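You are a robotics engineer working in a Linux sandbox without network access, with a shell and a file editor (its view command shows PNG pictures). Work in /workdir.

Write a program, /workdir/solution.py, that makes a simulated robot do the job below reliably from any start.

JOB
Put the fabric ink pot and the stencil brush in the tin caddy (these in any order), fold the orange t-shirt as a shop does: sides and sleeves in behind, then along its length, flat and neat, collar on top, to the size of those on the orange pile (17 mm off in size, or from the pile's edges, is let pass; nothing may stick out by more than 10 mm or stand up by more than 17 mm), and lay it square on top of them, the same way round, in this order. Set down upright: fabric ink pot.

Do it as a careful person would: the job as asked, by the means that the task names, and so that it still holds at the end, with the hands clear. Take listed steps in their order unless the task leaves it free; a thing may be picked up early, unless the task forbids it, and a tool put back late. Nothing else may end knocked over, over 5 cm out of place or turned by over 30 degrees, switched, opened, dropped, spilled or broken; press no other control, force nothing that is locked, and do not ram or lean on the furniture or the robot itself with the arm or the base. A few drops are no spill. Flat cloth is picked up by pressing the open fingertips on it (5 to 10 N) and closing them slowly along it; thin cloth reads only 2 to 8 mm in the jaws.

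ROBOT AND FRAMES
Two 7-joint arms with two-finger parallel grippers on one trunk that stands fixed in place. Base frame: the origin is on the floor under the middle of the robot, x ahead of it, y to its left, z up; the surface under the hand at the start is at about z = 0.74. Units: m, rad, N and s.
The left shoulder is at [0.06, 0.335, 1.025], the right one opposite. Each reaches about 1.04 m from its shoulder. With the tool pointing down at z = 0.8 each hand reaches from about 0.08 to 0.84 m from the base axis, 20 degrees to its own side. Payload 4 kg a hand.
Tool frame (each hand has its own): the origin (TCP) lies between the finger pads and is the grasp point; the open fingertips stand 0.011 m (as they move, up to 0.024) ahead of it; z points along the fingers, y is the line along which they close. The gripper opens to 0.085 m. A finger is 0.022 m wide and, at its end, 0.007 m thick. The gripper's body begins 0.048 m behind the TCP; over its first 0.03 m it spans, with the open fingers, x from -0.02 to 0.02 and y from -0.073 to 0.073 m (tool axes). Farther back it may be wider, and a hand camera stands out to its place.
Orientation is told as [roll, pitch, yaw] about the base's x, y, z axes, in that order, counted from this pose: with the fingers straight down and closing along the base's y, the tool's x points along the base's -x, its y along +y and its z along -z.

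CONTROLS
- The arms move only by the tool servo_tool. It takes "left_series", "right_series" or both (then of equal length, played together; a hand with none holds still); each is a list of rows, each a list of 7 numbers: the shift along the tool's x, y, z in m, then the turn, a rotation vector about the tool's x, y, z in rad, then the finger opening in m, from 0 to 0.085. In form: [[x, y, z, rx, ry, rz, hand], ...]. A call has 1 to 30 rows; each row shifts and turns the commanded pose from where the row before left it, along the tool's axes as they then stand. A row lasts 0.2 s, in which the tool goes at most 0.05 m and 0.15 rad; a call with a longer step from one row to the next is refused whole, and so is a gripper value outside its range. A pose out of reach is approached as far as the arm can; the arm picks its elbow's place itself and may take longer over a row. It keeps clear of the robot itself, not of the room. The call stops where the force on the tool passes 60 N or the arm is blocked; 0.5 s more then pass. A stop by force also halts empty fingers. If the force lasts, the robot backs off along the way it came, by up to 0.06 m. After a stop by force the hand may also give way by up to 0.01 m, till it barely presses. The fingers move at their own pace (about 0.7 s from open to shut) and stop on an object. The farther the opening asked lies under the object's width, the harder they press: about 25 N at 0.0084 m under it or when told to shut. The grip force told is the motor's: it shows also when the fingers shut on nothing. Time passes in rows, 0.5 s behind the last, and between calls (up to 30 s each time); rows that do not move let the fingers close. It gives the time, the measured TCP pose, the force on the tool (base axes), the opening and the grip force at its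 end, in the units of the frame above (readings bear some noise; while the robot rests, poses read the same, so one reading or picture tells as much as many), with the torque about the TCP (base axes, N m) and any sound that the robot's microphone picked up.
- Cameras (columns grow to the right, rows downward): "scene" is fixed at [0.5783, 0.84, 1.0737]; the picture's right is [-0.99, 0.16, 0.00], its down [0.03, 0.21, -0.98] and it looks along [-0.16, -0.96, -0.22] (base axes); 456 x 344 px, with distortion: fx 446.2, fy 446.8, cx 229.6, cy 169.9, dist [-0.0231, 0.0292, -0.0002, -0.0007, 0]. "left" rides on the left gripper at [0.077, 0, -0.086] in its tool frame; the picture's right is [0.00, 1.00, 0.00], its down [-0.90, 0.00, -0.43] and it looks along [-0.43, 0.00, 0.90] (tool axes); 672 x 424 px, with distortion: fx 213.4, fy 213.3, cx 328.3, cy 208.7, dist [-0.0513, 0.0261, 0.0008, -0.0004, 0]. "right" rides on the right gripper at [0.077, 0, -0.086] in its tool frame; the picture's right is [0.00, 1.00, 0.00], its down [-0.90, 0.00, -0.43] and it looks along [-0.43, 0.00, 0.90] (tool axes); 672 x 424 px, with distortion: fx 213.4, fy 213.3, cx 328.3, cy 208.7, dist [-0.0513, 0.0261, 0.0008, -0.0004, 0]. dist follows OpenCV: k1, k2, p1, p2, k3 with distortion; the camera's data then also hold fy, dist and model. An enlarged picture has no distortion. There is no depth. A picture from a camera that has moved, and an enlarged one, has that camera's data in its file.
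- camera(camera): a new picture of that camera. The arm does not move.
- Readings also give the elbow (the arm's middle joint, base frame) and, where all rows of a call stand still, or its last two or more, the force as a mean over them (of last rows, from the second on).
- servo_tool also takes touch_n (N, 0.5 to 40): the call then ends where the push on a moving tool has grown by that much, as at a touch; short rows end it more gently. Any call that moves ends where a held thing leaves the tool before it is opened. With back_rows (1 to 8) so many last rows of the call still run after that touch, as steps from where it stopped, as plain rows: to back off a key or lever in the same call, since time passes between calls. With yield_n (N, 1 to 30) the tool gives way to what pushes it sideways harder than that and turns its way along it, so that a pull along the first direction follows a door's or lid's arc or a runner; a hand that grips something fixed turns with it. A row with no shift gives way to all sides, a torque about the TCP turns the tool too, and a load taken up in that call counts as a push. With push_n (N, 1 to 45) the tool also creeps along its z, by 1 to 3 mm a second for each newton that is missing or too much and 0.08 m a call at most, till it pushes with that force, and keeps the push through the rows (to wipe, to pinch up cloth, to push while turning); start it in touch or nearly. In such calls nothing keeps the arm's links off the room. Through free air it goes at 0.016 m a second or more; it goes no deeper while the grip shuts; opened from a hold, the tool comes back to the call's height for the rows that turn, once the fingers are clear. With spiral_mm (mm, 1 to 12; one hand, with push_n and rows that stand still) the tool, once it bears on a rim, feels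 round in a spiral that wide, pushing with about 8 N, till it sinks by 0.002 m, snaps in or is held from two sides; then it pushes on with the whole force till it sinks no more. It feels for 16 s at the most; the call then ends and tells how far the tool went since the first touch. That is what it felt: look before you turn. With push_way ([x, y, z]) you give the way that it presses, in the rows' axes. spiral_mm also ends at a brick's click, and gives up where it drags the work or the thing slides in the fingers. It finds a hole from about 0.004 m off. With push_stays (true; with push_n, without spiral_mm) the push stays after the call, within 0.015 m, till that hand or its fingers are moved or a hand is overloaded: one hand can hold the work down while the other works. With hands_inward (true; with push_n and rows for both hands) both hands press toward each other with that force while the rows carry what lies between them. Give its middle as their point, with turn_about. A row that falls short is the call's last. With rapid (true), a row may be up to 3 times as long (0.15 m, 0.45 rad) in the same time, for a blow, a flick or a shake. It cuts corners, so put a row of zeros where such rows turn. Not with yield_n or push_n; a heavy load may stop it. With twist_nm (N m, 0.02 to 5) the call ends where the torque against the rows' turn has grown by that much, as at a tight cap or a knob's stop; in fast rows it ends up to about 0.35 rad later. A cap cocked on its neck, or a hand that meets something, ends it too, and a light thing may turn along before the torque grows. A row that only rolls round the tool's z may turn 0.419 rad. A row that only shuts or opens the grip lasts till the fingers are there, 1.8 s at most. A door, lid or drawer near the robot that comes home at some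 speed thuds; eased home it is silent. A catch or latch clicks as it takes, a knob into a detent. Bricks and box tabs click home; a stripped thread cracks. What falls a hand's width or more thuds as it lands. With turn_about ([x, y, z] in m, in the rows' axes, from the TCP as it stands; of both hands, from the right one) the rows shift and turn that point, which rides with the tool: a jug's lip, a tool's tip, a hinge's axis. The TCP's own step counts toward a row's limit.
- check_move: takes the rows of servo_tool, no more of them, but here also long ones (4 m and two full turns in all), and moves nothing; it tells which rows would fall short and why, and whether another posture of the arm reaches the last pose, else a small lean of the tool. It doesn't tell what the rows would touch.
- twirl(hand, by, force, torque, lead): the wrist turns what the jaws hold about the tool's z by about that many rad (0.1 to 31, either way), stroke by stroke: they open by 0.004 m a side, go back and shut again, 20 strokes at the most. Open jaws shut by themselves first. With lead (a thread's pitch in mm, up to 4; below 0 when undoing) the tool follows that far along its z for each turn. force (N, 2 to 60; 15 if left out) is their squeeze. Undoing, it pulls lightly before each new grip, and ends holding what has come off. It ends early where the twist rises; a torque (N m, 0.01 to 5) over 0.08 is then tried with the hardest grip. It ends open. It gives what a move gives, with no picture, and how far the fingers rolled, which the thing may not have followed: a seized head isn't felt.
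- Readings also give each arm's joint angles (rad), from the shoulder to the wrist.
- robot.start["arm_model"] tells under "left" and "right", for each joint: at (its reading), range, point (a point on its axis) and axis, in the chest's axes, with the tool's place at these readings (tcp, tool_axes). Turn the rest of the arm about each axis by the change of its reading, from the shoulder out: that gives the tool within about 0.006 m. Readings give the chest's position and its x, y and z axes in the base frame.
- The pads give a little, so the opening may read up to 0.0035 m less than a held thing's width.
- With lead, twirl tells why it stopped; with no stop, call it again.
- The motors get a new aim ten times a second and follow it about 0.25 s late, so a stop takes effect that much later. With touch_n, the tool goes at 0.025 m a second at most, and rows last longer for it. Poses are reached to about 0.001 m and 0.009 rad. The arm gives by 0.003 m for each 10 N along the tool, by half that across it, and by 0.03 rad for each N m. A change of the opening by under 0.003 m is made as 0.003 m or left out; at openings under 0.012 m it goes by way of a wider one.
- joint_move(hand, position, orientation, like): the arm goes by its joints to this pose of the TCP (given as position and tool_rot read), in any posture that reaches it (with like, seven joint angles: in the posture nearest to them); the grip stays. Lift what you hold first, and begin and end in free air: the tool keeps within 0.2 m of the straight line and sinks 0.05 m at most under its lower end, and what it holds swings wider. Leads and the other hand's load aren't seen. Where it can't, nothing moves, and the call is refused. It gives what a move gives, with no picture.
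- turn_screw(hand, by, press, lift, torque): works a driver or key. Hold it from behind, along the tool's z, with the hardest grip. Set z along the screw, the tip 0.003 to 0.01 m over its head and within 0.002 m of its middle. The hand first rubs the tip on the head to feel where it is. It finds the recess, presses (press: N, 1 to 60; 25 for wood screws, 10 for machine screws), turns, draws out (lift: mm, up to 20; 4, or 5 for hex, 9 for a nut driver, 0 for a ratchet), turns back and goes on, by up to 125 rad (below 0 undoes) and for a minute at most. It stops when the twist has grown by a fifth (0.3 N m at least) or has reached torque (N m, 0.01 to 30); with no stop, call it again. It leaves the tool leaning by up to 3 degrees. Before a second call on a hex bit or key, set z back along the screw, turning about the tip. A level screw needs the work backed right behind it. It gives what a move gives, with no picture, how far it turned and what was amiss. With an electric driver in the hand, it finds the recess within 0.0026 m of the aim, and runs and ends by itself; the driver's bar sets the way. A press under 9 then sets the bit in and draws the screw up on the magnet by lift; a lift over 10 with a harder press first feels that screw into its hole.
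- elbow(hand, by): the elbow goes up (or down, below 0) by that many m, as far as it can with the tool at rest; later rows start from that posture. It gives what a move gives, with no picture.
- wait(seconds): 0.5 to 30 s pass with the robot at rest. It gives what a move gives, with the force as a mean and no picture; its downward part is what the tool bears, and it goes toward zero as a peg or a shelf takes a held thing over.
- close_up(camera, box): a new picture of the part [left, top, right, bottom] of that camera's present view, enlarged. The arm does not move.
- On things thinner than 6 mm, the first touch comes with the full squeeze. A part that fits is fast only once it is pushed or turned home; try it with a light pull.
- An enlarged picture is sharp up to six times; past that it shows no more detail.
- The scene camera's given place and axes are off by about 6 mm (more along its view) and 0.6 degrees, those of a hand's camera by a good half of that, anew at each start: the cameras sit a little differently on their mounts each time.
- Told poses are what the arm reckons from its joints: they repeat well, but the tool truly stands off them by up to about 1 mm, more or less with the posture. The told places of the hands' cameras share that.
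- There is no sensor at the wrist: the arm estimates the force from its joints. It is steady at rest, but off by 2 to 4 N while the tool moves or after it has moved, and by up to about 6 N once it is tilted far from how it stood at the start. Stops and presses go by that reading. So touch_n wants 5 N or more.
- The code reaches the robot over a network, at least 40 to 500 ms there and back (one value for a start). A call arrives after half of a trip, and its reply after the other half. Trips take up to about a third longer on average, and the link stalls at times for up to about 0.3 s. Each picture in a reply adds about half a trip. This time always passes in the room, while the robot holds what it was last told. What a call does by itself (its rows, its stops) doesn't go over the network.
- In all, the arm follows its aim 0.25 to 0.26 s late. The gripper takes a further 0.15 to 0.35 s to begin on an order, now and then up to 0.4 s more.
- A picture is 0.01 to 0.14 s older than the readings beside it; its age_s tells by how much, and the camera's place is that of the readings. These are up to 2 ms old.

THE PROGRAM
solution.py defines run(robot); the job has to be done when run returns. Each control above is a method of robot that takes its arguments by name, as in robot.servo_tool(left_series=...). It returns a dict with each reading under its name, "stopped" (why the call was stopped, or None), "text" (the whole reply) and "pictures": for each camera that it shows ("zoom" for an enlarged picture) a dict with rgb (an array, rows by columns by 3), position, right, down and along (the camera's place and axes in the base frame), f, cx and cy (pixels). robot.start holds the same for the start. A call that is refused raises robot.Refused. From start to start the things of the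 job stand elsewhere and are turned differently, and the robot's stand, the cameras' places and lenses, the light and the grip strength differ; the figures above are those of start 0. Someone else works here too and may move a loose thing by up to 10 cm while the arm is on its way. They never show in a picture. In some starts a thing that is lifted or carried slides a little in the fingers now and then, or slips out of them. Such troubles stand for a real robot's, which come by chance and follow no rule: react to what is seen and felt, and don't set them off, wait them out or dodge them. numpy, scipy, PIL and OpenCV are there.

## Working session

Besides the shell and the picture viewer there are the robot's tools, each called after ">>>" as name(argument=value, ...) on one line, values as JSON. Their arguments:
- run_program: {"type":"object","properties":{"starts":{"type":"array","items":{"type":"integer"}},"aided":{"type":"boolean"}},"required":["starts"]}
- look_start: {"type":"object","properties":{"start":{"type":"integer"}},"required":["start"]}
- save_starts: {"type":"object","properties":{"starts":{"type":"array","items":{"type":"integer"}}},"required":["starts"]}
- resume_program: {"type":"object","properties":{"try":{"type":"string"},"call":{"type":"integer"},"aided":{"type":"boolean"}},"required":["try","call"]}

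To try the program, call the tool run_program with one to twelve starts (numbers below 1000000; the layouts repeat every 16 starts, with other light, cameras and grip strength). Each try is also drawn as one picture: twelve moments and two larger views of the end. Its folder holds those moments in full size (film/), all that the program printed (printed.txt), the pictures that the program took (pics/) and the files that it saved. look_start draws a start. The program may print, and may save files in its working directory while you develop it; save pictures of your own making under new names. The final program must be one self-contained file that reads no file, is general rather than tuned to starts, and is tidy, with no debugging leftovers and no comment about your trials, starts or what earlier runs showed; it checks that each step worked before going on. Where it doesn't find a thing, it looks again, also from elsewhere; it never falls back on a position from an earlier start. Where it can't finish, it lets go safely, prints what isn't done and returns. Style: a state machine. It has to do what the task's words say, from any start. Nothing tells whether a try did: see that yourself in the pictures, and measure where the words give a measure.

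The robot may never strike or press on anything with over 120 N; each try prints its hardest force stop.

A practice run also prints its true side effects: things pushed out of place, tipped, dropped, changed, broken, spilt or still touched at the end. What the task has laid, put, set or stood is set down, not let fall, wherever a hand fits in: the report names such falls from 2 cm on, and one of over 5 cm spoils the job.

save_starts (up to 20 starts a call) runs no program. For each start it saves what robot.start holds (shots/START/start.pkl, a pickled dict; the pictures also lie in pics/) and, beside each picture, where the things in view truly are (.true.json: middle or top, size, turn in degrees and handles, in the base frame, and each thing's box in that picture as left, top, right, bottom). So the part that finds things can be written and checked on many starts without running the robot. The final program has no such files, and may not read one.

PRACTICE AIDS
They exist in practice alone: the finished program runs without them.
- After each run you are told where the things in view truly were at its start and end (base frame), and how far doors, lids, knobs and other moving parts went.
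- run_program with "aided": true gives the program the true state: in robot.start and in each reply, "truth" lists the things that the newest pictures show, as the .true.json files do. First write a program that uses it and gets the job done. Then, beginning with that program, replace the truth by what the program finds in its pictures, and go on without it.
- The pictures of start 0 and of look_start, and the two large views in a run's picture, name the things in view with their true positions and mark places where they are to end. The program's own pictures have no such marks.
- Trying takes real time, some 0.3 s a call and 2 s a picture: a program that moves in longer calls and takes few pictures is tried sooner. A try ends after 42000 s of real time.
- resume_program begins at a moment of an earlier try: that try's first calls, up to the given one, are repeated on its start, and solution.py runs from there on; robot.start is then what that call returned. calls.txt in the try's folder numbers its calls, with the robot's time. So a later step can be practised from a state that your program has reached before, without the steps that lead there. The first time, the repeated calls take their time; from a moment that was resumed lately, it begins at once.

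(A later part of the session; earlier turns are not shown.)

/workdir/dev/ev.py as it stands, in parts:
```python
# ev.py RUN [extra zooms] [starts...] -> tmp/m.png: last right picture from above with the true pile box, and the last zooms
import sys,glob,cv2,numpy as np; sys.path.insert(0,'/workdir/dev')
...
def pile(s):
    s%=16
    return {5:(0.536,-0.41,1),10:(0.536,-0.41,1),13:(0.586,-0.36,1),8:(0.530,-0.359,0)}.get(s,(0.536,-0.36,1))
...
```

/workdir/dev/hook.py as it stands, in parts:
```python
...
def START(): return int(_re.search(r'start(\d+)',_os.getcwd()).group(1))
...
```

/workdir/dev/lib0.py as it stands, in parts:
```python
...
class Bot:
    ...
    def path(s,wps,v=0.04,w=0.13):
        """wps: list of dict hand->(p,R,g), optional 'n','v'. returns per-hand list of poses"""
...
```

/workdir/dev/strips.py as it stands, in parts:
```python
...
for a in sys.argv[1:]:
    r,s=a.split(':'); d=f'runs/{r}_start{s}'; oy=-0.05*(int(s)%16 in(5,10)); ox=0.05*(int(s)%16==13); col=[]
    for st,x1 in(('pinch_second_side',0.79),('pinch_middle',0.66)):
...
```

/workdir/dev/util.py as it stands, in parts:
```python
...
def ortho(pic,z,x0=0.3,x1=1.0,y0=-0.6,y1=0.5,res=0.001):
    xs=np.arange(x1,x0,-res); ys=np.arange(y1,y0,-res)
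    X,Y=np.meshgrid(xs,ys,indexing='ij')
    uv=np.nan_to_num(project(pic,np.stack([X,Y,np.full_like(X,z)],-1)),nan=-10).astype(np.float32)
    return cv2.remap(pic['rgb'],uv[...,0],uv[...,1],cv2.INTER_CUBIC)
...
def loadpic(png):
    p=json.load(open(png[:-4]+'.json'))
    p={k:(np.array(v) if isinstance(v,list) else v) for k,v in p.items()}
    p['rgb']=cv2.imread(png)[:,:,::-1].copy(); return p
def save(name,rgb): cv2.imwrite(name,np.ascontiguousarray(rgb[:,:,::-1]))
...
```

```bash
cd /workdir; cat src/p1_base.py src/p2_view.py src/p4_arms.py; cat dev/hook.py; cat dev/trk2.py
```

```text
"""Put the ink pot and the stencil brush in the caddy, fold the t-shirt and lay it on the pile.

The job is a state machine (class Job). All places come from the hand cameras.
Lengths are in metres. Angles are in degrees, except where the robot reads or is told them.
"""
from dataclasses import dataclass, replace
from typing import NamedTuple

import cv2
import numpy as np
from scipy.optimize import least_squares, minimize
from scipy.spatial import cKDTree
from scipy.spatial.transform import Rotation

HANDS = ("left", "right")
TABLE_Z = 0.74
CLOTH_Z = TABLE_Z + 0.005                    # top of the shirt as it lies open
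OPEN = 0.085
TIP_AHEAD = 0.0225                           # fingertips ahead of the TCP, jaws nearly shut
FINGER_HALF_WIDTH = 0.011
CAMERA_IN_TOOL = np.array([0.077, 0.0, -0.086])
FINGERS_DOWN = np.diag([-1.0, 1.0, -1.0])    # tool axes at roll = pitch = yaw = 0
UP = np.array([0.0, 0.0, 1.0])


class Trouble(Exception):
    """A step did not work."""


# ---------------------------------------------------------------- geometry

def about(axis, angle):
    return Rotation.from_euler(axis, angle, degrees=True).as_matrix()


def heading(angle):
    return about("z", angle)[:, 0]


def azimuth(vector):
    return float(np.degrees(np.arctan2(vector[1], vector[0])))


def wrap(angle, period=360.0):
    return (angle + period / 2) % period - period / 2


def hand_axes(turn=0.0, lean=0.0, tilt=0.0, flipped=False):
    """Tool axes with the fingers down and the camera on the side that `turn` points to.

    The hand leans back from that side by `lean` (about the line along which the jaws close) and
    sideways by `tilt`. `flipped` puts the camera on the side that the hand leans to.
    """
    spin = about("z", 0 if flipped else 180)
    return about("z", turn) @ about("x", tilt) @ about("y", -lean) @ spin @ FINGERS_DOWN


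@dataclass(frozen=True)
class Frame:
    """A place and a direction on the table: u runs along the direction, v to the left of it."""
    x: float
    y: float
    yaw: float = 0.0

    def point(self, u=0.0, v=0.0, z=0.0):
        return np.array([self.x, self.y, z]) + about("z", self.yaw) @ [u, v, 0.0]

    def moved(self, u=0.0, v=0.0, turn=0.0):
        x, y, _ = self.point(u, v)
        return Frame(x, y, self.yaw + turn)

    def local(self, points):
        return (np.asarray(points)[..., :2] - [self.x, self.y]) @ about("z", self.yaw)[:2, :2]

    def grid(self, us, vs, z):
        """Points of the base frame for all pairs of u (rows) and v (columns)."""
        axes = about("z", self.yaw)
        return self.point(z=z) + us[:, None, None] * axes[:, 0] + vs[None, :, None] * axes[:, 1]


def robust_line(s, t):
    """Offset and slope of the line t = offset + slope * s, with little regard for outliers."""
    fit = least_squares(lambda c: c[0] + c[1] * s - t, [np.median(t), 0.0], loss="soft_l1", f_scale=0.001)
    return fit.x


# ---------------------------------------------------------------- pictures

FINGER_SLOPE = 0.09      # below this slope of a ray, the hand's own fingers stand in the picture
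PALM_SLOPE = 0.5         # and below this one the gap between them ends


class View:
    """A hand camera's picture, its pixels sorted by colour, and its place in the base frame."""

    def __init__(self, hand, picture, opening, mount):
        self.hand = hand
        self.mount = mount
        self.told_position = np.array(picture["position"], float)
        self.told_axes = np.column_stack([picture["right"], picture["down"], picture["along"]])
        self.focal = np.array([picture["f"], picture.get("fy", picture["f"])], float)
        self.centre = np.array([picture["cx"], picture["cy"]], float)
        self.dist = np.array(picture.get("dist", np.zeros(5)), float)

        rgb = cv2.GaussianBlur(np.asarray(picture["rgb"], np.float32), (0, 0), 0.8) + 6
        red, green, blue = np.moveaxis(rgb, 2, 0)
        rows, columns = np.indices(red.shape)
        across = np.abs(columns - self.centre[0]) / self.focal[0]
        below = (rows - self.centre[1]) / self.focal[1]
        between_fingers = (across < opening / 0.24 - 0.06) & (below < PALM_SLOPE)
        self.clear = (below < FINGER_SLOPE) | between_fingers

        self.redness = np.log(red / green)
        warmth = np.log(red / blue)
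        cloth = (self.redness > 0.36) & (warmth > 0.8) & self.clear
        seen = cloth.sum() > 500
        self.cloth_redness = np.median(self.redness[cloth]) - 0.18 if seen else 0.32
        cloth_green = np.median(green[cloth]) if seen else 0.65 * np.median(green[self.clear])
        shade = np.log(green / cloth_green)
        blue = (warmth < -0.2) & self.clear
        beside_blue = cv2.dilate(blue.astype(np.uint8), np.ones((5, 5), np.uint8)) > 0
        dark = (warmth < 0.45) & (shade < -0.3) & self.clear
        self.masks = {
            "blue": blue,
            "bluish": ((warmth < -0.1) | (beside_blue & (warmth < 0.12)) | (dark & (warmth < 0.2))) & self.clear,
            "dark": dark & ~beside_blue,
            "grey": (warmth < 0.24) & (shade < 0.5) & self.clear,
            "warm": (warmth > 0.27) & self.clear,
        }

    def pose(self, mount=None):
        """The camera's place and axes, with the turn and shift on its mount allowed for."""
        mount = self.mount if mount is None else mount
        return self.told_position + self.told_axes @ mount[3:], self.told_axes @ cv2.Rodrigues(mount[:3])[0]

    def project(self, points):
        position, axes = self.pose()
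        seen = (np.asarray(points) - position) @ axes
        x, y = np.moveaxis(seen[..., :2] / np.maximum(seen[..., 2:], 1e-3), -1, 0)
        k1, k2, p1, p2, k3 = self.dist
        r2 = np.minimum(x * x + y * y, 6.0)
        gain = 1 + r2 * (k1 + r2 * (k2 + r2 * k3))
        bent = [x * gain + 2 * p1 * x * y + p2 * (r2 + 2 * x * x), y * gain + p1 * (r2 + 2 * y * y) + 2 * p2 * x * y]
        return np.clip(np.stack(bent, -1) * self.focal + self.centre, -5000, 5000)

    def ground(self, pixels, z, mount=None):
        """Where the rays of these pixels meet the level z."""
        position, axes = self.pose(mount)
        bent = ((np.asarray(pixels, float) - self.centre) / self.focal).reshape(-1, 1, 2)
        slopes = cv2.undistortPoints(bent, np.eye(3), self.dist).reshape(-1, 2)
        rays = np.column_stack([slopes, np.ones(len(slopes))]) @ axes.T
        return position + rays * ((z - position[2]) / np.minimum(rays[:, 2], -1e-3))[:, None]

    def sample(self, image, points):
        """The values of a picture-sized array at a grid of points; zero outside the picture."""
        pixels = self.project(points).astype(np.float32)
        return cv2.remap(image.astype(np.float32), pixels[..., 0], pixels[..., 1], cv2.INTER_LINEAR)

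    def cloth_outlines(self, z):
        """The orange patches, largest first, as (outline at level z, whether it is wholly in view)."""
        scale = 3
        fine = cv2.resize(self.redness * self.clear, None, fx=scale, fy=scale, interpolation=cv2.INTER_LINEAR)
        inner = cv2.erode(self.clear.astype(np.uint8), np.ones((5, 5), np.uint8), borderValue=0)
        patches = []
        for rough in contours(fine > self.cloth_redness):
            inside = cv2.fillPoly(np.zeros(fine.shape, np.uint8), [rough], 1) > 0
            level = np.median(fine[inside & (fine > self.cloth_redness)]) - 0.17      # leaves out its shadow
            for pixels in contours(inside & (fine > level)):
                whole = inner[pixels[:, 1] // scale, pixels[:, 0] // scale].all()
                patches.append((self.ground((pixels + 0.5) / scale - 0.5, z)[:, :2], whole))
        return sorted(patches, key=lambda patch: -area(patch[0]))

    def cloth_at(self, point, z):
        """The outline of the orange patch with its middle near this point, if it is wholly in view."""
        for outline, whole in self.cloth_outlines(z):
            if whole and np.linalg.norm(middle(convex(outline)) - point[:2]) < 0.1:
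                return outline
        return None


def contours(mask):
    """The pixels round each large patch of a mask."""
    mask = cv2.morphologyEx(mask.astype(np.uint8), cv2.MORPH_OPEN, np.ones((5, 5), np.uint8))
    return [line[:, 0] for line in cv2.findContours(mask, cv2.RETR_EXTERNAL, cv2.CHAIN_APPROX_NONE)[0] if len(line) > 300]


def area(outline):
    return cv2.contourArea(outline.astype(np.float32))


def middle(outline):
    moments = cv2.moments(outline.astype(np.float32))
    return np.array([moments["m10"], moments["m01"]]) / moments["m00"]


def convex(outline):
    """The convex hull of an outline, with a point at every millimetre."""
    corners = cv2.convexHull(outline.astype(np.float32))[:, 0].astype(float)
    return np.vstack([np.linspace(a, b, int(np.linalg.norm(b - a) / 0.001) + 1, endpoint=False)
                      for a, b in zip(corners, np.roll(corners, -1, axis=0))])


def match_features(first, second, outline, z, patch=20, reach=30):
    """Pairs of pixels in two views that show the same spots of the cloth inside an outline."""
    step, margin = 0.001, (patch + reach + 8) * 0.001
    low, high = outline.min(0) - margin, outline.max(0) + margin
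    points = Frame(0, 0).grid(np.arange(low[0], high[0], step), np.arange(low[1], high[1], step), z)
    plans = [view.sample(np.minimum(view.redness, view.cloth_redness + 0.12), points) for view in (first, second)]
    box = np.ones((2 * patch + 3,) * 2, np.uint8)
    usable = [cv2.erode((view.sample(view.clear, points) > 0.99).astype(np.uint8), box) for view in (first, second)]
    region = np.zeros(points.shape[:2], np.uint8)
    cv2.fillPoly(region, [np.round((outline - low) / step)[:, ::-1].astype(np.int32)], 1)
    region = cv2.dilate(region, np.ones((7, 7), np.uint8)) & usable[0]
    corners = cv2.goodFeaturesToTrack(plans[0], 60, 0.03, 12, mask=region, blockSize=15)
    here, there = [], []
    for column, row in [] if corners is None else corners[:, 0].astype(int):
        template = plans[0][row - patch:row + patch + 1, column - patch:column + patch + 1]
        size = patch + reach
        score = cv2.matchTemplate(plans[1][row - size:row + size + 1, column - size:column + size + 1],
                                  template, cv2.TM_CCOEFF_NORMED)
        i, j = np.unravel_index(score.argmax(), score.shape)
        if score[i, j] > 0.85 and 0 < min(i, j) and max(i, j) < 2 * reach and usable[1][row + i - reach, column + j - reach]:
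            shift = [i - reach + peak_offset(score[i - 1:i + 2, j]), j - reach + peak_offset(score[i, j - 1:j + 2]), 0]
            here.append(points[row, column])
            there.append(points[row, column] + step * np.array(shift))
    return first.project(np.reshape(here, (-1, 3))), second.project(np.reshape(there, (-1, 3)))


def peak_offset(three):
    return 0.5 * (three[0] - three[2]) / min(three[0] - 2 * three[1] + three[2], -1e-9)


def fit_mounts(views, outline):
    """How each camera truly sits on its mount, such that all views agree on the flat shirt.

    Returns the corrections by hand and the disagreement that is left.
    """
    pairs = [(a, b, *match_features(a, b, outline, CLOTH_Z)) for i, a in enumerate(views) for b in views[i + 1:]]
    pairs = [pair for pair in pairs if len(pair[2]) >= 5]
    if len(pairs) < len(views):
        raise Trouble("too little of the shirt is seen to true the cameras")
    spread = np.tile([0.006] * 3 + [0.0035] * 3, 2)

    def mounts_of(x):
        return dict(zip(HANDS, np.split(x * spread, 2)))

    def gaps(x):
        mounts = mounts_of(x)
        return np.concatenate([(a.ground(p, CLOTH_Z, mounts[a.hand]) - b.ground(q, CLOTH_Z, mounts[b.hand]))[:, :2].ravel()
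                               for a, b, p, q in pairs])

    fit = least_squares(lambda x: np.r_[gaps(x) / 0.001, x], np.zeros(12), loss="soft_l1")
    return mounts_of(fit.x), float(np.median(np.abs(gaps(fit.x))))


def height_of_cloth(first, second, outline):
    """The level at which two views agree best on the cloth inside an outline."""
    centre, half = middle(outline), 0.42 * np.ptp(outline, axis=0)
    spans = [np.arange(-h, h, 0.002) for h in half]

    def likeness(z):
        points = Frame(*centre).grid(*spans, z)
        both = np.minimum(first.sample(first.clear, points), second.sample(second.clear, points)) > 0.99
        if both.mean() < 0.5:
            return 0.0
        return np.corrcoef(*(view.sample(view.redness, points)[both] for view in (first, second)))[0, 1]

    level = max(np.arange(TABLE_Z, TABLE_Z + 0.12, 0.001), key=likeness)
    if likeness(level) < 0.7:
        raise Trouble("the top of the pile is not seen from two sides")
    return float(level)


# ---------------------------------------------------------------- the arms

class Aim(NamedTuple):
    """Where a hand is to go; what is None stays as it is."""
    position: np.ndarray = None
    axes: np.ndarray = None
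    opening: float = None


def tips_at(point, axes, opening=None):
    """The aim that brings the fingertips to a point; a leaning finger's lower corner to its level."""
    corner = FINGER_HALF_WIDTH * abs(axes[2, 0])
    return Aim(point + corner * UP - TIP_AHEAD * axes[:, 2], axes, opening)


def camera_over(point, height, turn=0.0, lean=5.5):
    """The aim that centres the part of a hand's picture that is clear of the fingers on a point.

    With the usual lean the camera then stands right over the point; with more it stands back.
    """
    axes = hand_axes(turn, lean)
    back = height * (np.tan(np.radians(19.5 + lean)) - np.tan(np.radians(30.5 - lean))) / 2
    camera = np.array([point[0], point[1], TABLE_Z + height]) - back * heading(turn)
    return Aim(camera - axes @ CAMERA_IN_TOOL, axes, OPEN)


def jaws(opening, hands=HANDS, rows=1):
    return {**{hand: Aim(opening=opening) for hand in hands}, "rows": rows}


class Arms:
    """Moves the hands through stations: dicts of an Aim for each hand, and maybe "step" or "rows"."""

    def __init__(self, robot):
        self.robot = robot
        self.readings = dict(robot.start)
        self.asked = {hand: min(OPEN, robot.start[hand + "_grip_width"]) for hand in HANDS}
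        self.mounts = {hand: np.zeros(6) for hand in HANDS}

    def call(self, control, **arguments):
        try:
            reply = getattr(self.robot, control)(**arguments)
        except self.robot.Refused as refusal:
            raise Trouble(f"{control} was refused: {refusal}") from refusal
        self.readings.update(reply)
        return reply

    def aim(self, hand):
        """The hand as it stands."""
        axes = Rotation.from_euler("xyz", self.readings[hand + "_tool_rot"]).as_matrix() @ FINGERS_DOWN
        return Aim(np.array(self.readings[hand + "_position"], float), axes, self.asked[hand])

    def fingertips(self, hand):
        position, axes, _ = self.aim(hand)
        return position + TIP_AHEAD * axes[:, 2]

    def width(self, hand):
        return self.readings[hand + "_grip_width"]

    def holds(self, hand):
        return self.width(hand) > self.asked[hand] + 0.002

    def look(self, hand):
        picture = self.call("camera", camera=hand)["pictures"][hand]
        return View(hand, picture, self.width(hand), self.mounts[hand])

    def poses_through(self, stations, step):
        """For each row, the aims of the hands that the stations name."""
        now = {hand: self.aim(hand) for hand in HANDS if any(hand in station for station in stations)}
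        poses = []
        for station in stations:
            goal = {hand: Aim(*(old if new is None else new for old, new in zip(aim, station.get(hand, Aim()))))
                    for hand, aim in now.items()}
            turns = {hand: Rotation.from_matrix(now[hand].axes.T @ goal[hand].axes).as_rotvec() for hand in now}
            needs = [np.linalg.norm(goal[hand].position - now[hand].position) / station.get("step", step) for hand in now]
            needs += [np.linalg.norm(turn) / station.get("turn", 0.13) for turn in turns.values()]
            count = max(station.get("rows", 1), int(np.ceil(max(needs) - 1e-6)))
            for share in np.arange(1, count + 1) / count:
                poses.append({hand: Aim(aim.position + share * (goal[hand].position - aim.position),
                                        aim.axes @ Rotation.from_rotvec(share * turns[hand]).as_matrix(),
                                        aim.opening + share * (goal[hand].opening - aim.opening))
                              for hand, aim in now.items()})
            now = goal
        return poses

    def play(self, poses, **options):
        """Sends the poses as rows. Returns why the robot stopped, or None."""
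        last = {hand: self.aim(hand) for hand in poses[0]}
        for first in range(0, len(poses), 30):
            series = {hand + "_series": [] for hand in last}
            for pose in poses[first:first + 30]:
                for hand, aim in pose.items():
                    shift = last[hand].axes.T @ (aim.position - last[hand].position)
                    turn = Rotation.from_matrix(last[hand].axes.T @ aim.axes).as_rotvec()
                    self.asked[hand] = float(np.clip(aim.opening, 0.0, OPEN))
                    series[hand + "_series"].append([*shift.tolist(), *turn.tolist(), self.asked[hand]])
                    last[hand] = aim
            stopped = self.call("servo_tool", **series, **options)["stopped"]
            if stopped:
                return stopped
        return None

    def miss(self, pose):
        return max(np.linalg.norm(self.aim(hand).position - aim.position) for hand, aim in pose.items())

    def move(self, *stations, step=0.04, **options):
        """Goes through the stations and comes to rest at the last."""
        poses = self.poses_through((*stations, {"rows": 2}), step)
        stopped = self.play(poses, **options)
        if stopped or self.miss(poses[-1]) > 0.015:
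            raise Trouble(stopped or "a hand did not get where it was sent")

    def feel(self, station, force):
        """Goes slowly toward a station until a hand touches something. Returns the way that is left."""
        poses = self.poses_through([station], 0.005)
        self.play(poses, touch_n=force)
        return self.miss(poses[-1])

    def press(self, *stations, force):
        """Works the jaws while the hands press. Cloth that gives way in them ends the call; they then go on."""
        stopped = self.play(self.poses_through(stations, 0.04), push_n=force)
        if stopped and "left the tool" in stopped:
            stopped = self.play(self.poses_through([{**stations[-1], "rows": 3}], 0.04), push_n=force)
        if stopped:
            raise Trouble(stopped)

    def forward(self, hand, angles):
        """The TCP, the tool's axes and a point on each joint, at these joint angles."""
        model = self.robot.start["arm_model"][hand]
        axes, shift, joints = np.eye(3), np.array(self.robot.start["chest position"], float), []
        for angle, at, point, axis in zip(angles, model["at"], np.array(model["point"]), np.array(model["axis"])):
            joints.append(axes @ point + shift)
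            turn = cv2.Rodrigues(axis * (angle - at))[0]
            shift, axes = shift + axes @ (point - turn @ point), axes @ turn
        return axes @ model["tcp"] + shift, axes @ np.array(model["tool_axes"]).T, np.array(joints)

    def shoulder(self, hand):
        return self.forward(hand, self.readings[hand + "_joint angles"])[2][1]

    def reaches(self, hand, aim):
        """Whether the wrist can stand where this aim needs it with the elbow still bent."""
        tcp, _, joints = self.forward(hand, self.readings[hand + "_joint angles"])
        shoulder, elbow, wrist = joints[[1, 3, 5]]
        needed = aim.position - np.linalg.norm(tcp - wrist) * aim.axes[:, 2]
        return np.linalg.norm(needed - shoulder) < np.linalg.norm(elbow - shoulder) + np.linalg.norm(wrist - elbow) - 0.03

    def swing(self, hand, aim, elbow_out=0.0):
        """Goes to an aim by the joints, in the elbow-up posture, swivelled outward by `elbow_out`."""
        if self.miss({hand: aim}) < 0.002:
            return
        swivel = np.radians(elbow_out if hand == "left" else -elbow_out)

        def error(angles):
            tcp, axes, joints = self.forward(hand, angles)
            reach = (joints[5] - joints[1]) / np.linalg.norm(joints[5] - joints[1])
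            side = np.cross(UP, reach) / np.linalg.norm(np.cross(UP, reach))
            elbow = joints[3] - joints[1]
            return np.r_[tcp - aim.position, 0.3 * cv2.Rodrigues(axes.T @ aim.axes)[0].ravel(),
                         0.1 * (np.arctan2(elbow @ side, elbow @ np.cross(reach, side)) - swivel)]

        limits = [-3, -2.1, -3, 0.05, -3, 0.02, -6], [3, 2.1, 3, 2.5, 3, 2.0, 6]
        like = wrap(least_squares(error, [0, 0.7, 0, 1.4, 0, 1.0, 0], bounds=limits, max_nfev=60).x, 2 * np.pi)
        orientation = Rotation.from_matrix(aim.axes @ FINGERS_DOWN).as_euler("xyz")
        stopped = self.call("joint_move", hand=hand, position=aim.position.tolist(),
                            orientation=orientation.tolist(), like=like.tolist())["stopped"]
        if stopped or self.miss({hand: aim}) > 0.015:
            raise Trouble(stopped or "a hand did not get where it was sent")



# ======================= dev hook
import time as _t, pickle as _pk
_T0=_t.time(); _N=[0]; STOP_AT=None; SHOTS=True
def LOG(*a): open('log.txt','a').write(' '.join(map(str,a))+'\n')
np.set_printoptions(precision=4,suppress=True,linewidth=200)
_call=Arms.call
def _logged(s,control,**k):
    _N[0]+=1
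    try: r=_call(s,control,**k)
    except Trouble as e: LOG('   REFUSED',e); raise
    d=s.readings; hs=[h for h in HANDS if h+'_series' in k or k.get('hand')==h]
    LOG(f"  [{_N[0]}] t={d['clock']:.1f} {control} {k.get('camera','')}",{a:k[a] for a in('touch_n','push_n') if a in k} or '',(r.get('stopped') or '')[:100])
    for h in hs: LOG('      ',h[0],np.round(d[h+'_position'],4),'F',d[h+'_wrist_force'],'w',d[h+'_grip_width'],'el',np.round(d[h+'_elbow'],2),'q',np.round(d[h+'_joint angles'],1))
    for l in r['text'].split('\n'):
        if 'reach' in l or 'sound' in l or 'short' in l: LOG('       !!',l[:200])
    return r
Arms.call=_logged
def TRUE(job,name,top=False):
    L=[t for t in job.arms.readings.get('truth') or [] if t['name']==name]
    return L[0] if L else None
def ZOOM(job,lo,hi,cam='scene'):
    p=job.arms.robot.start['pictures'][cam]; d=np.array([[x,y,z] for x in(lo[0],hi[0]) for y in(lo[1],hi[1]) for z in(lo[2],hi[2])])-p['position']; z=d@p['along']
    u=p['f']*(d@p['right'])/z+p['cx']; v=p['f']*(d@p['down'])/z+p['cy']; H,W=p['rgb'].shape[:2]
    job.arms.call('close_up',camera=cam,box=[int(max(0,u.min()-10)),int(max(0,v.min()-10)),int(min(W,u.max()+10)),int(min(H,v.max()+10))])
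def _fmt(x):
    if isinstance(x,Frame): return f'({x.x:.4f},{x.y:.4f},{x.yaw:.1f})'
    if isinstance(x,Panel): return f'{_fmt(x.frame)} {x.length:.4f}x{x.width:.4f} top {x.top:.3f}'
    if isinstance(x,Thing): return f'{x.kind.name} {_fmt(x.frame)} up={x.upright}'
    return str(x)
def _spy(name):
    f=globals()[name]
    def g(*a,**k):
        r=f(*a,**k); LOG('    =',name,_fmt(r)); return r
    globals()[name]=g
for _n in ('measure_shirt','measure_strip','measure_stack','find_caddy','find_thing','sag_of','height_of_cloth','fit_mounts'): _spy(_n)
def SHIRT(job,tag):
    t=TRUE(job,'orange t-shirt')
    if t: LOG('    TRUTH',tag,{k:t[k] for k in('corners','top_z','own_corners','neck') if k in t})
def _wrap(name):
    f=getattr(Job,name)
    def g(s):
        LOG(f'STATE {name} call={_N[0]} real={_t.time()-_T0:.0f}')
        if name==STOP_AT: return None
        _ST[0]=name
        if name=='take':
            t=TRUE(s,s.thing.kind.name); LOG('    TAKE',_fmt(s.thing),s.grip,t and (t['centre'],t['yaw']))
        if SHOTS and name in("inspect",):
            c=s.pile.frame.point(z=0.74)
            ZOOM(s,c+([0,-0.1,0.02] if name=='lay_on_pile' else [-0.15,-0.13,0]),c+([0.25,0.1,0.3] if name=='lay_on_pile' else [0.15,0.13,0.11]))
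        r=f(s)
        if name in('pinch_first_side','pinch_second_side','pinch_middle'): LOG('    PINCH',name,s.arms.width('left'),s.arms.width('right'))
        return r
    g.__name__=name; setattr(Job,name,g)
for _n in STATES if 'STATES' in globals() else ('survey locate approach take carry_across carry_to_caddy set_down check_caddy next_thing pinch_first_side fold_first_side pinch_second_side fold_second_side pinch_middle draw_onto_pile turn_onto_pile square_up release inspect').split(): _wrap(_n)
import os as _os
def TICKET(name):
    for i in range(99):
        try: _os.mkdir(f'/workdir/tmp/tickets/{name}_{i}'); return i
        except FileExistsError: pass
import re as _re
def START(): return int(_re.search(r'start(\d+)',_os.getcwd()).group(1))
def RESUME(robot,run,holding=True):
    s=open(f'/workdir/runs/{run}_start{START()}/log.txt').read(); job=Job(robot)
    a=_re.findall(r'array\(\[(.*?)\]\)',s[s.index('= fit_mounts'):],_re.S)[:2]
    job.arms.mounts=dict(zip(HANDS,[np.array([float(v) for v in x.split(',')]) for x in a]))
    def panel(n):
        v=[float(x) for x in _re.findall(n+r' \((\S+),(\S+),(\S+)\) (\S+)x(\S+) top (\S+)',s)[0]]; return Panel(Frame(*v[:3]),*v[3:])
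    job.pile=panel('measure_stack'); job.shirt=panel('measure_shirt'); job.target=job.pile.frame; job.to_fetch=[]
    if holding: job.arms.asked={h:0.0 for h in HANDS}
    return job
_ST=['']
_cfa=Job.cloth_from_above
def _cfa2(s,*a,**k):
    try: return _cfa(s,*a,**k)
    finally:
        if _ST[0] in('pinch_second_side','pinch_middle','inspect'): SHIRT(s,_ST[0])
Job.cloth_from_above=_cfa2
def STATE(name):
    def d(f): f.__name__=name; setattr(Job,name,f); _wrap(name)
    return d
# trk2.py RUN: shoulders, sleeve tips and hem corners from strip to packet
import sys,re,ast,glob,numpy as np; sys.path.insert(0,'/workdir/dev')
from ev import pile
def loc(p,x,y,a):
    a=np.radians(a); return (np.array(p)[...,:2]-[x,y])@np.array([[np.cos(a),-np.sin(a)],[np.sin(a),np.cos(a)]])*1e3
var=lambda d:(re.findall(r'VAR \d+ (.*)',open(d+'/log.txt').read()) or [''])[0]
for d in sorted(glob.glob(f'runs/{sys.argv[1]}_start*'),key=var):
    L=open(d+'/log.txt').read(); s=int(d.split('start')[1]); P=pile(s)
    print(d[5:],var(d),'strip',re.findall(r'measure_strip \S+ (\S+)',L),[tuple(round(float(v)*1e3,1) for v in x) for x in re.findall(r'PINCH \w+ (\S+) (\S+)',L)],'held',[tuple(round(float(v)*1e3,1) for v in x) for x in re.findall(r'HELD (\S+) (\S+)',L)][-1:],'o',[round(float(x)*1e3) for x in re.findall(r'= overhang (\S+)',L)])
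    k=lambda c,su,sv:c[np.argmax(c[:,:2]@[su,sv])]
    if len(sys.argv)>2:
      for tag,a,b,c in re.findall(r'TRACK (\w+) (\[\[.*?\]\]) (\[\[.*?\]\]) (\[\[.*?\]\])',L):
        a,b,c=(np.array(ast.literal_eval(x)) for x in(a,b,c)); n=b[0,1]
        print('    %-8s neck %4d %3d L %3d R %4d tipL %3d tipR %3d hem %3d %3d'%(tag,b[0,0],n,k(c,1,1)[1]-n,k(c,1,-1)[1]-n,a[3,1]-n,a[2,1]-n,a[0,1],a[1,1]))
    T=re.findall(r'TRUTH (lay\d|inspect) (.*)',L)
    for tag,t in T[:1]+T[-1:]:
        t=ast.literal_eval(t); c=loc(t['corners'],*P); b=loc(t['neck'],*P); a=loc(t['own_corners'],*P); n=b[1]
        print('    %-8s neck %4d %3d L %3d R %4d tipL %3d tipR %3d hem %3d %3d | W %3d far %3d %3d near %3d %3d u %3d %3d top %.3f'%(tag,b[0],n,k(c,1,1)[1]-n,k(c,1,-1)[1]-n,a[3,1]-n,a[2,1]-n,a[0,1],a[1,1],k(c,1,1)[1]-k(c,1,-1)[1],k(c,1,1)[1]-94.5,k(c,1,-1)[1]+94.5,k(c,-1,1)[1]-94.5,k(c,-1,-1)[1]+94.5,k(c,-1,1)[0]+114.5,k(c,-1,-1)[0]+114.5,t['top_z']))
```

```bash
cd /workdir; cat > dev/lays.py <<'E'
# lays.py RUN:START ... -> tmp/m.png : the square_up pictures (left,right) ortho at z=.797 with pile box
import sys,glob,cv2,numpy as np; sys.path.insert(0,'/workdir/dev')
from util import *
from ev import pile
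rows=[]
for a in sys.argv[1:]:
    r,s=a.split(':'); d=f'runs/{r}_start{s}'; px,py,yaw=pile(int(s))
    F=sorted(glob.glob(d+'/pics/*.png')); i=max(k for k,f in enumerate(F) if 'scene' in f) if any('scene' in f for f in F[4:]) else -6
    T=[]
    for f in [f for f in F[i:] if 'left' in f or 'right' in f][:6]:
        p=loadpic(f)
        im=np.ascontiguousarray(ortho(p,0.797,px-0.15,px+0.1495,py-0.15,py+0.1495,0.001))[:300,:300].copy()
        a_=np.radians(yaw); R=np.array([[np.cos(a_),-np.sin(a_)],[np.sin(a_),np.cos(a_)]])
        q=np.array([[1,1],[1,-1],[-1,-1],[-1,1]])*[0.1145,0.0945]@R.T
        cv2.polylines(im,[np.round(150-q[:,::-1]*1000).astype(np.int32)],True,(0,255,0),1)
        cv2.putText(im,a+' '+f.split('/')[-1],(2,12),0,0.45,(0,0,255),1); T.append(im)
    T+=[np.zeros_like(T[0])]*(6-len(T)); rows.append(np.hstack(T))
save('tmp/m.png',np.vstack(rows))
E
python3 dev/lays.py 031:7 031:1 031:3 031:2; python3 - <<'E'
import cv2,numpy as np
a=[cv2.imread(f'/workdir/runs/031_start7/pics/{n}.png') for n in('116_left','117_right','119_left','120_right')]
cv2.imwrite('/workdir/tmp/m2.png',np.vstack([np.hstack(a[:2]),np.hstack(a[2:])]))
E
```

```text
(no output)
```

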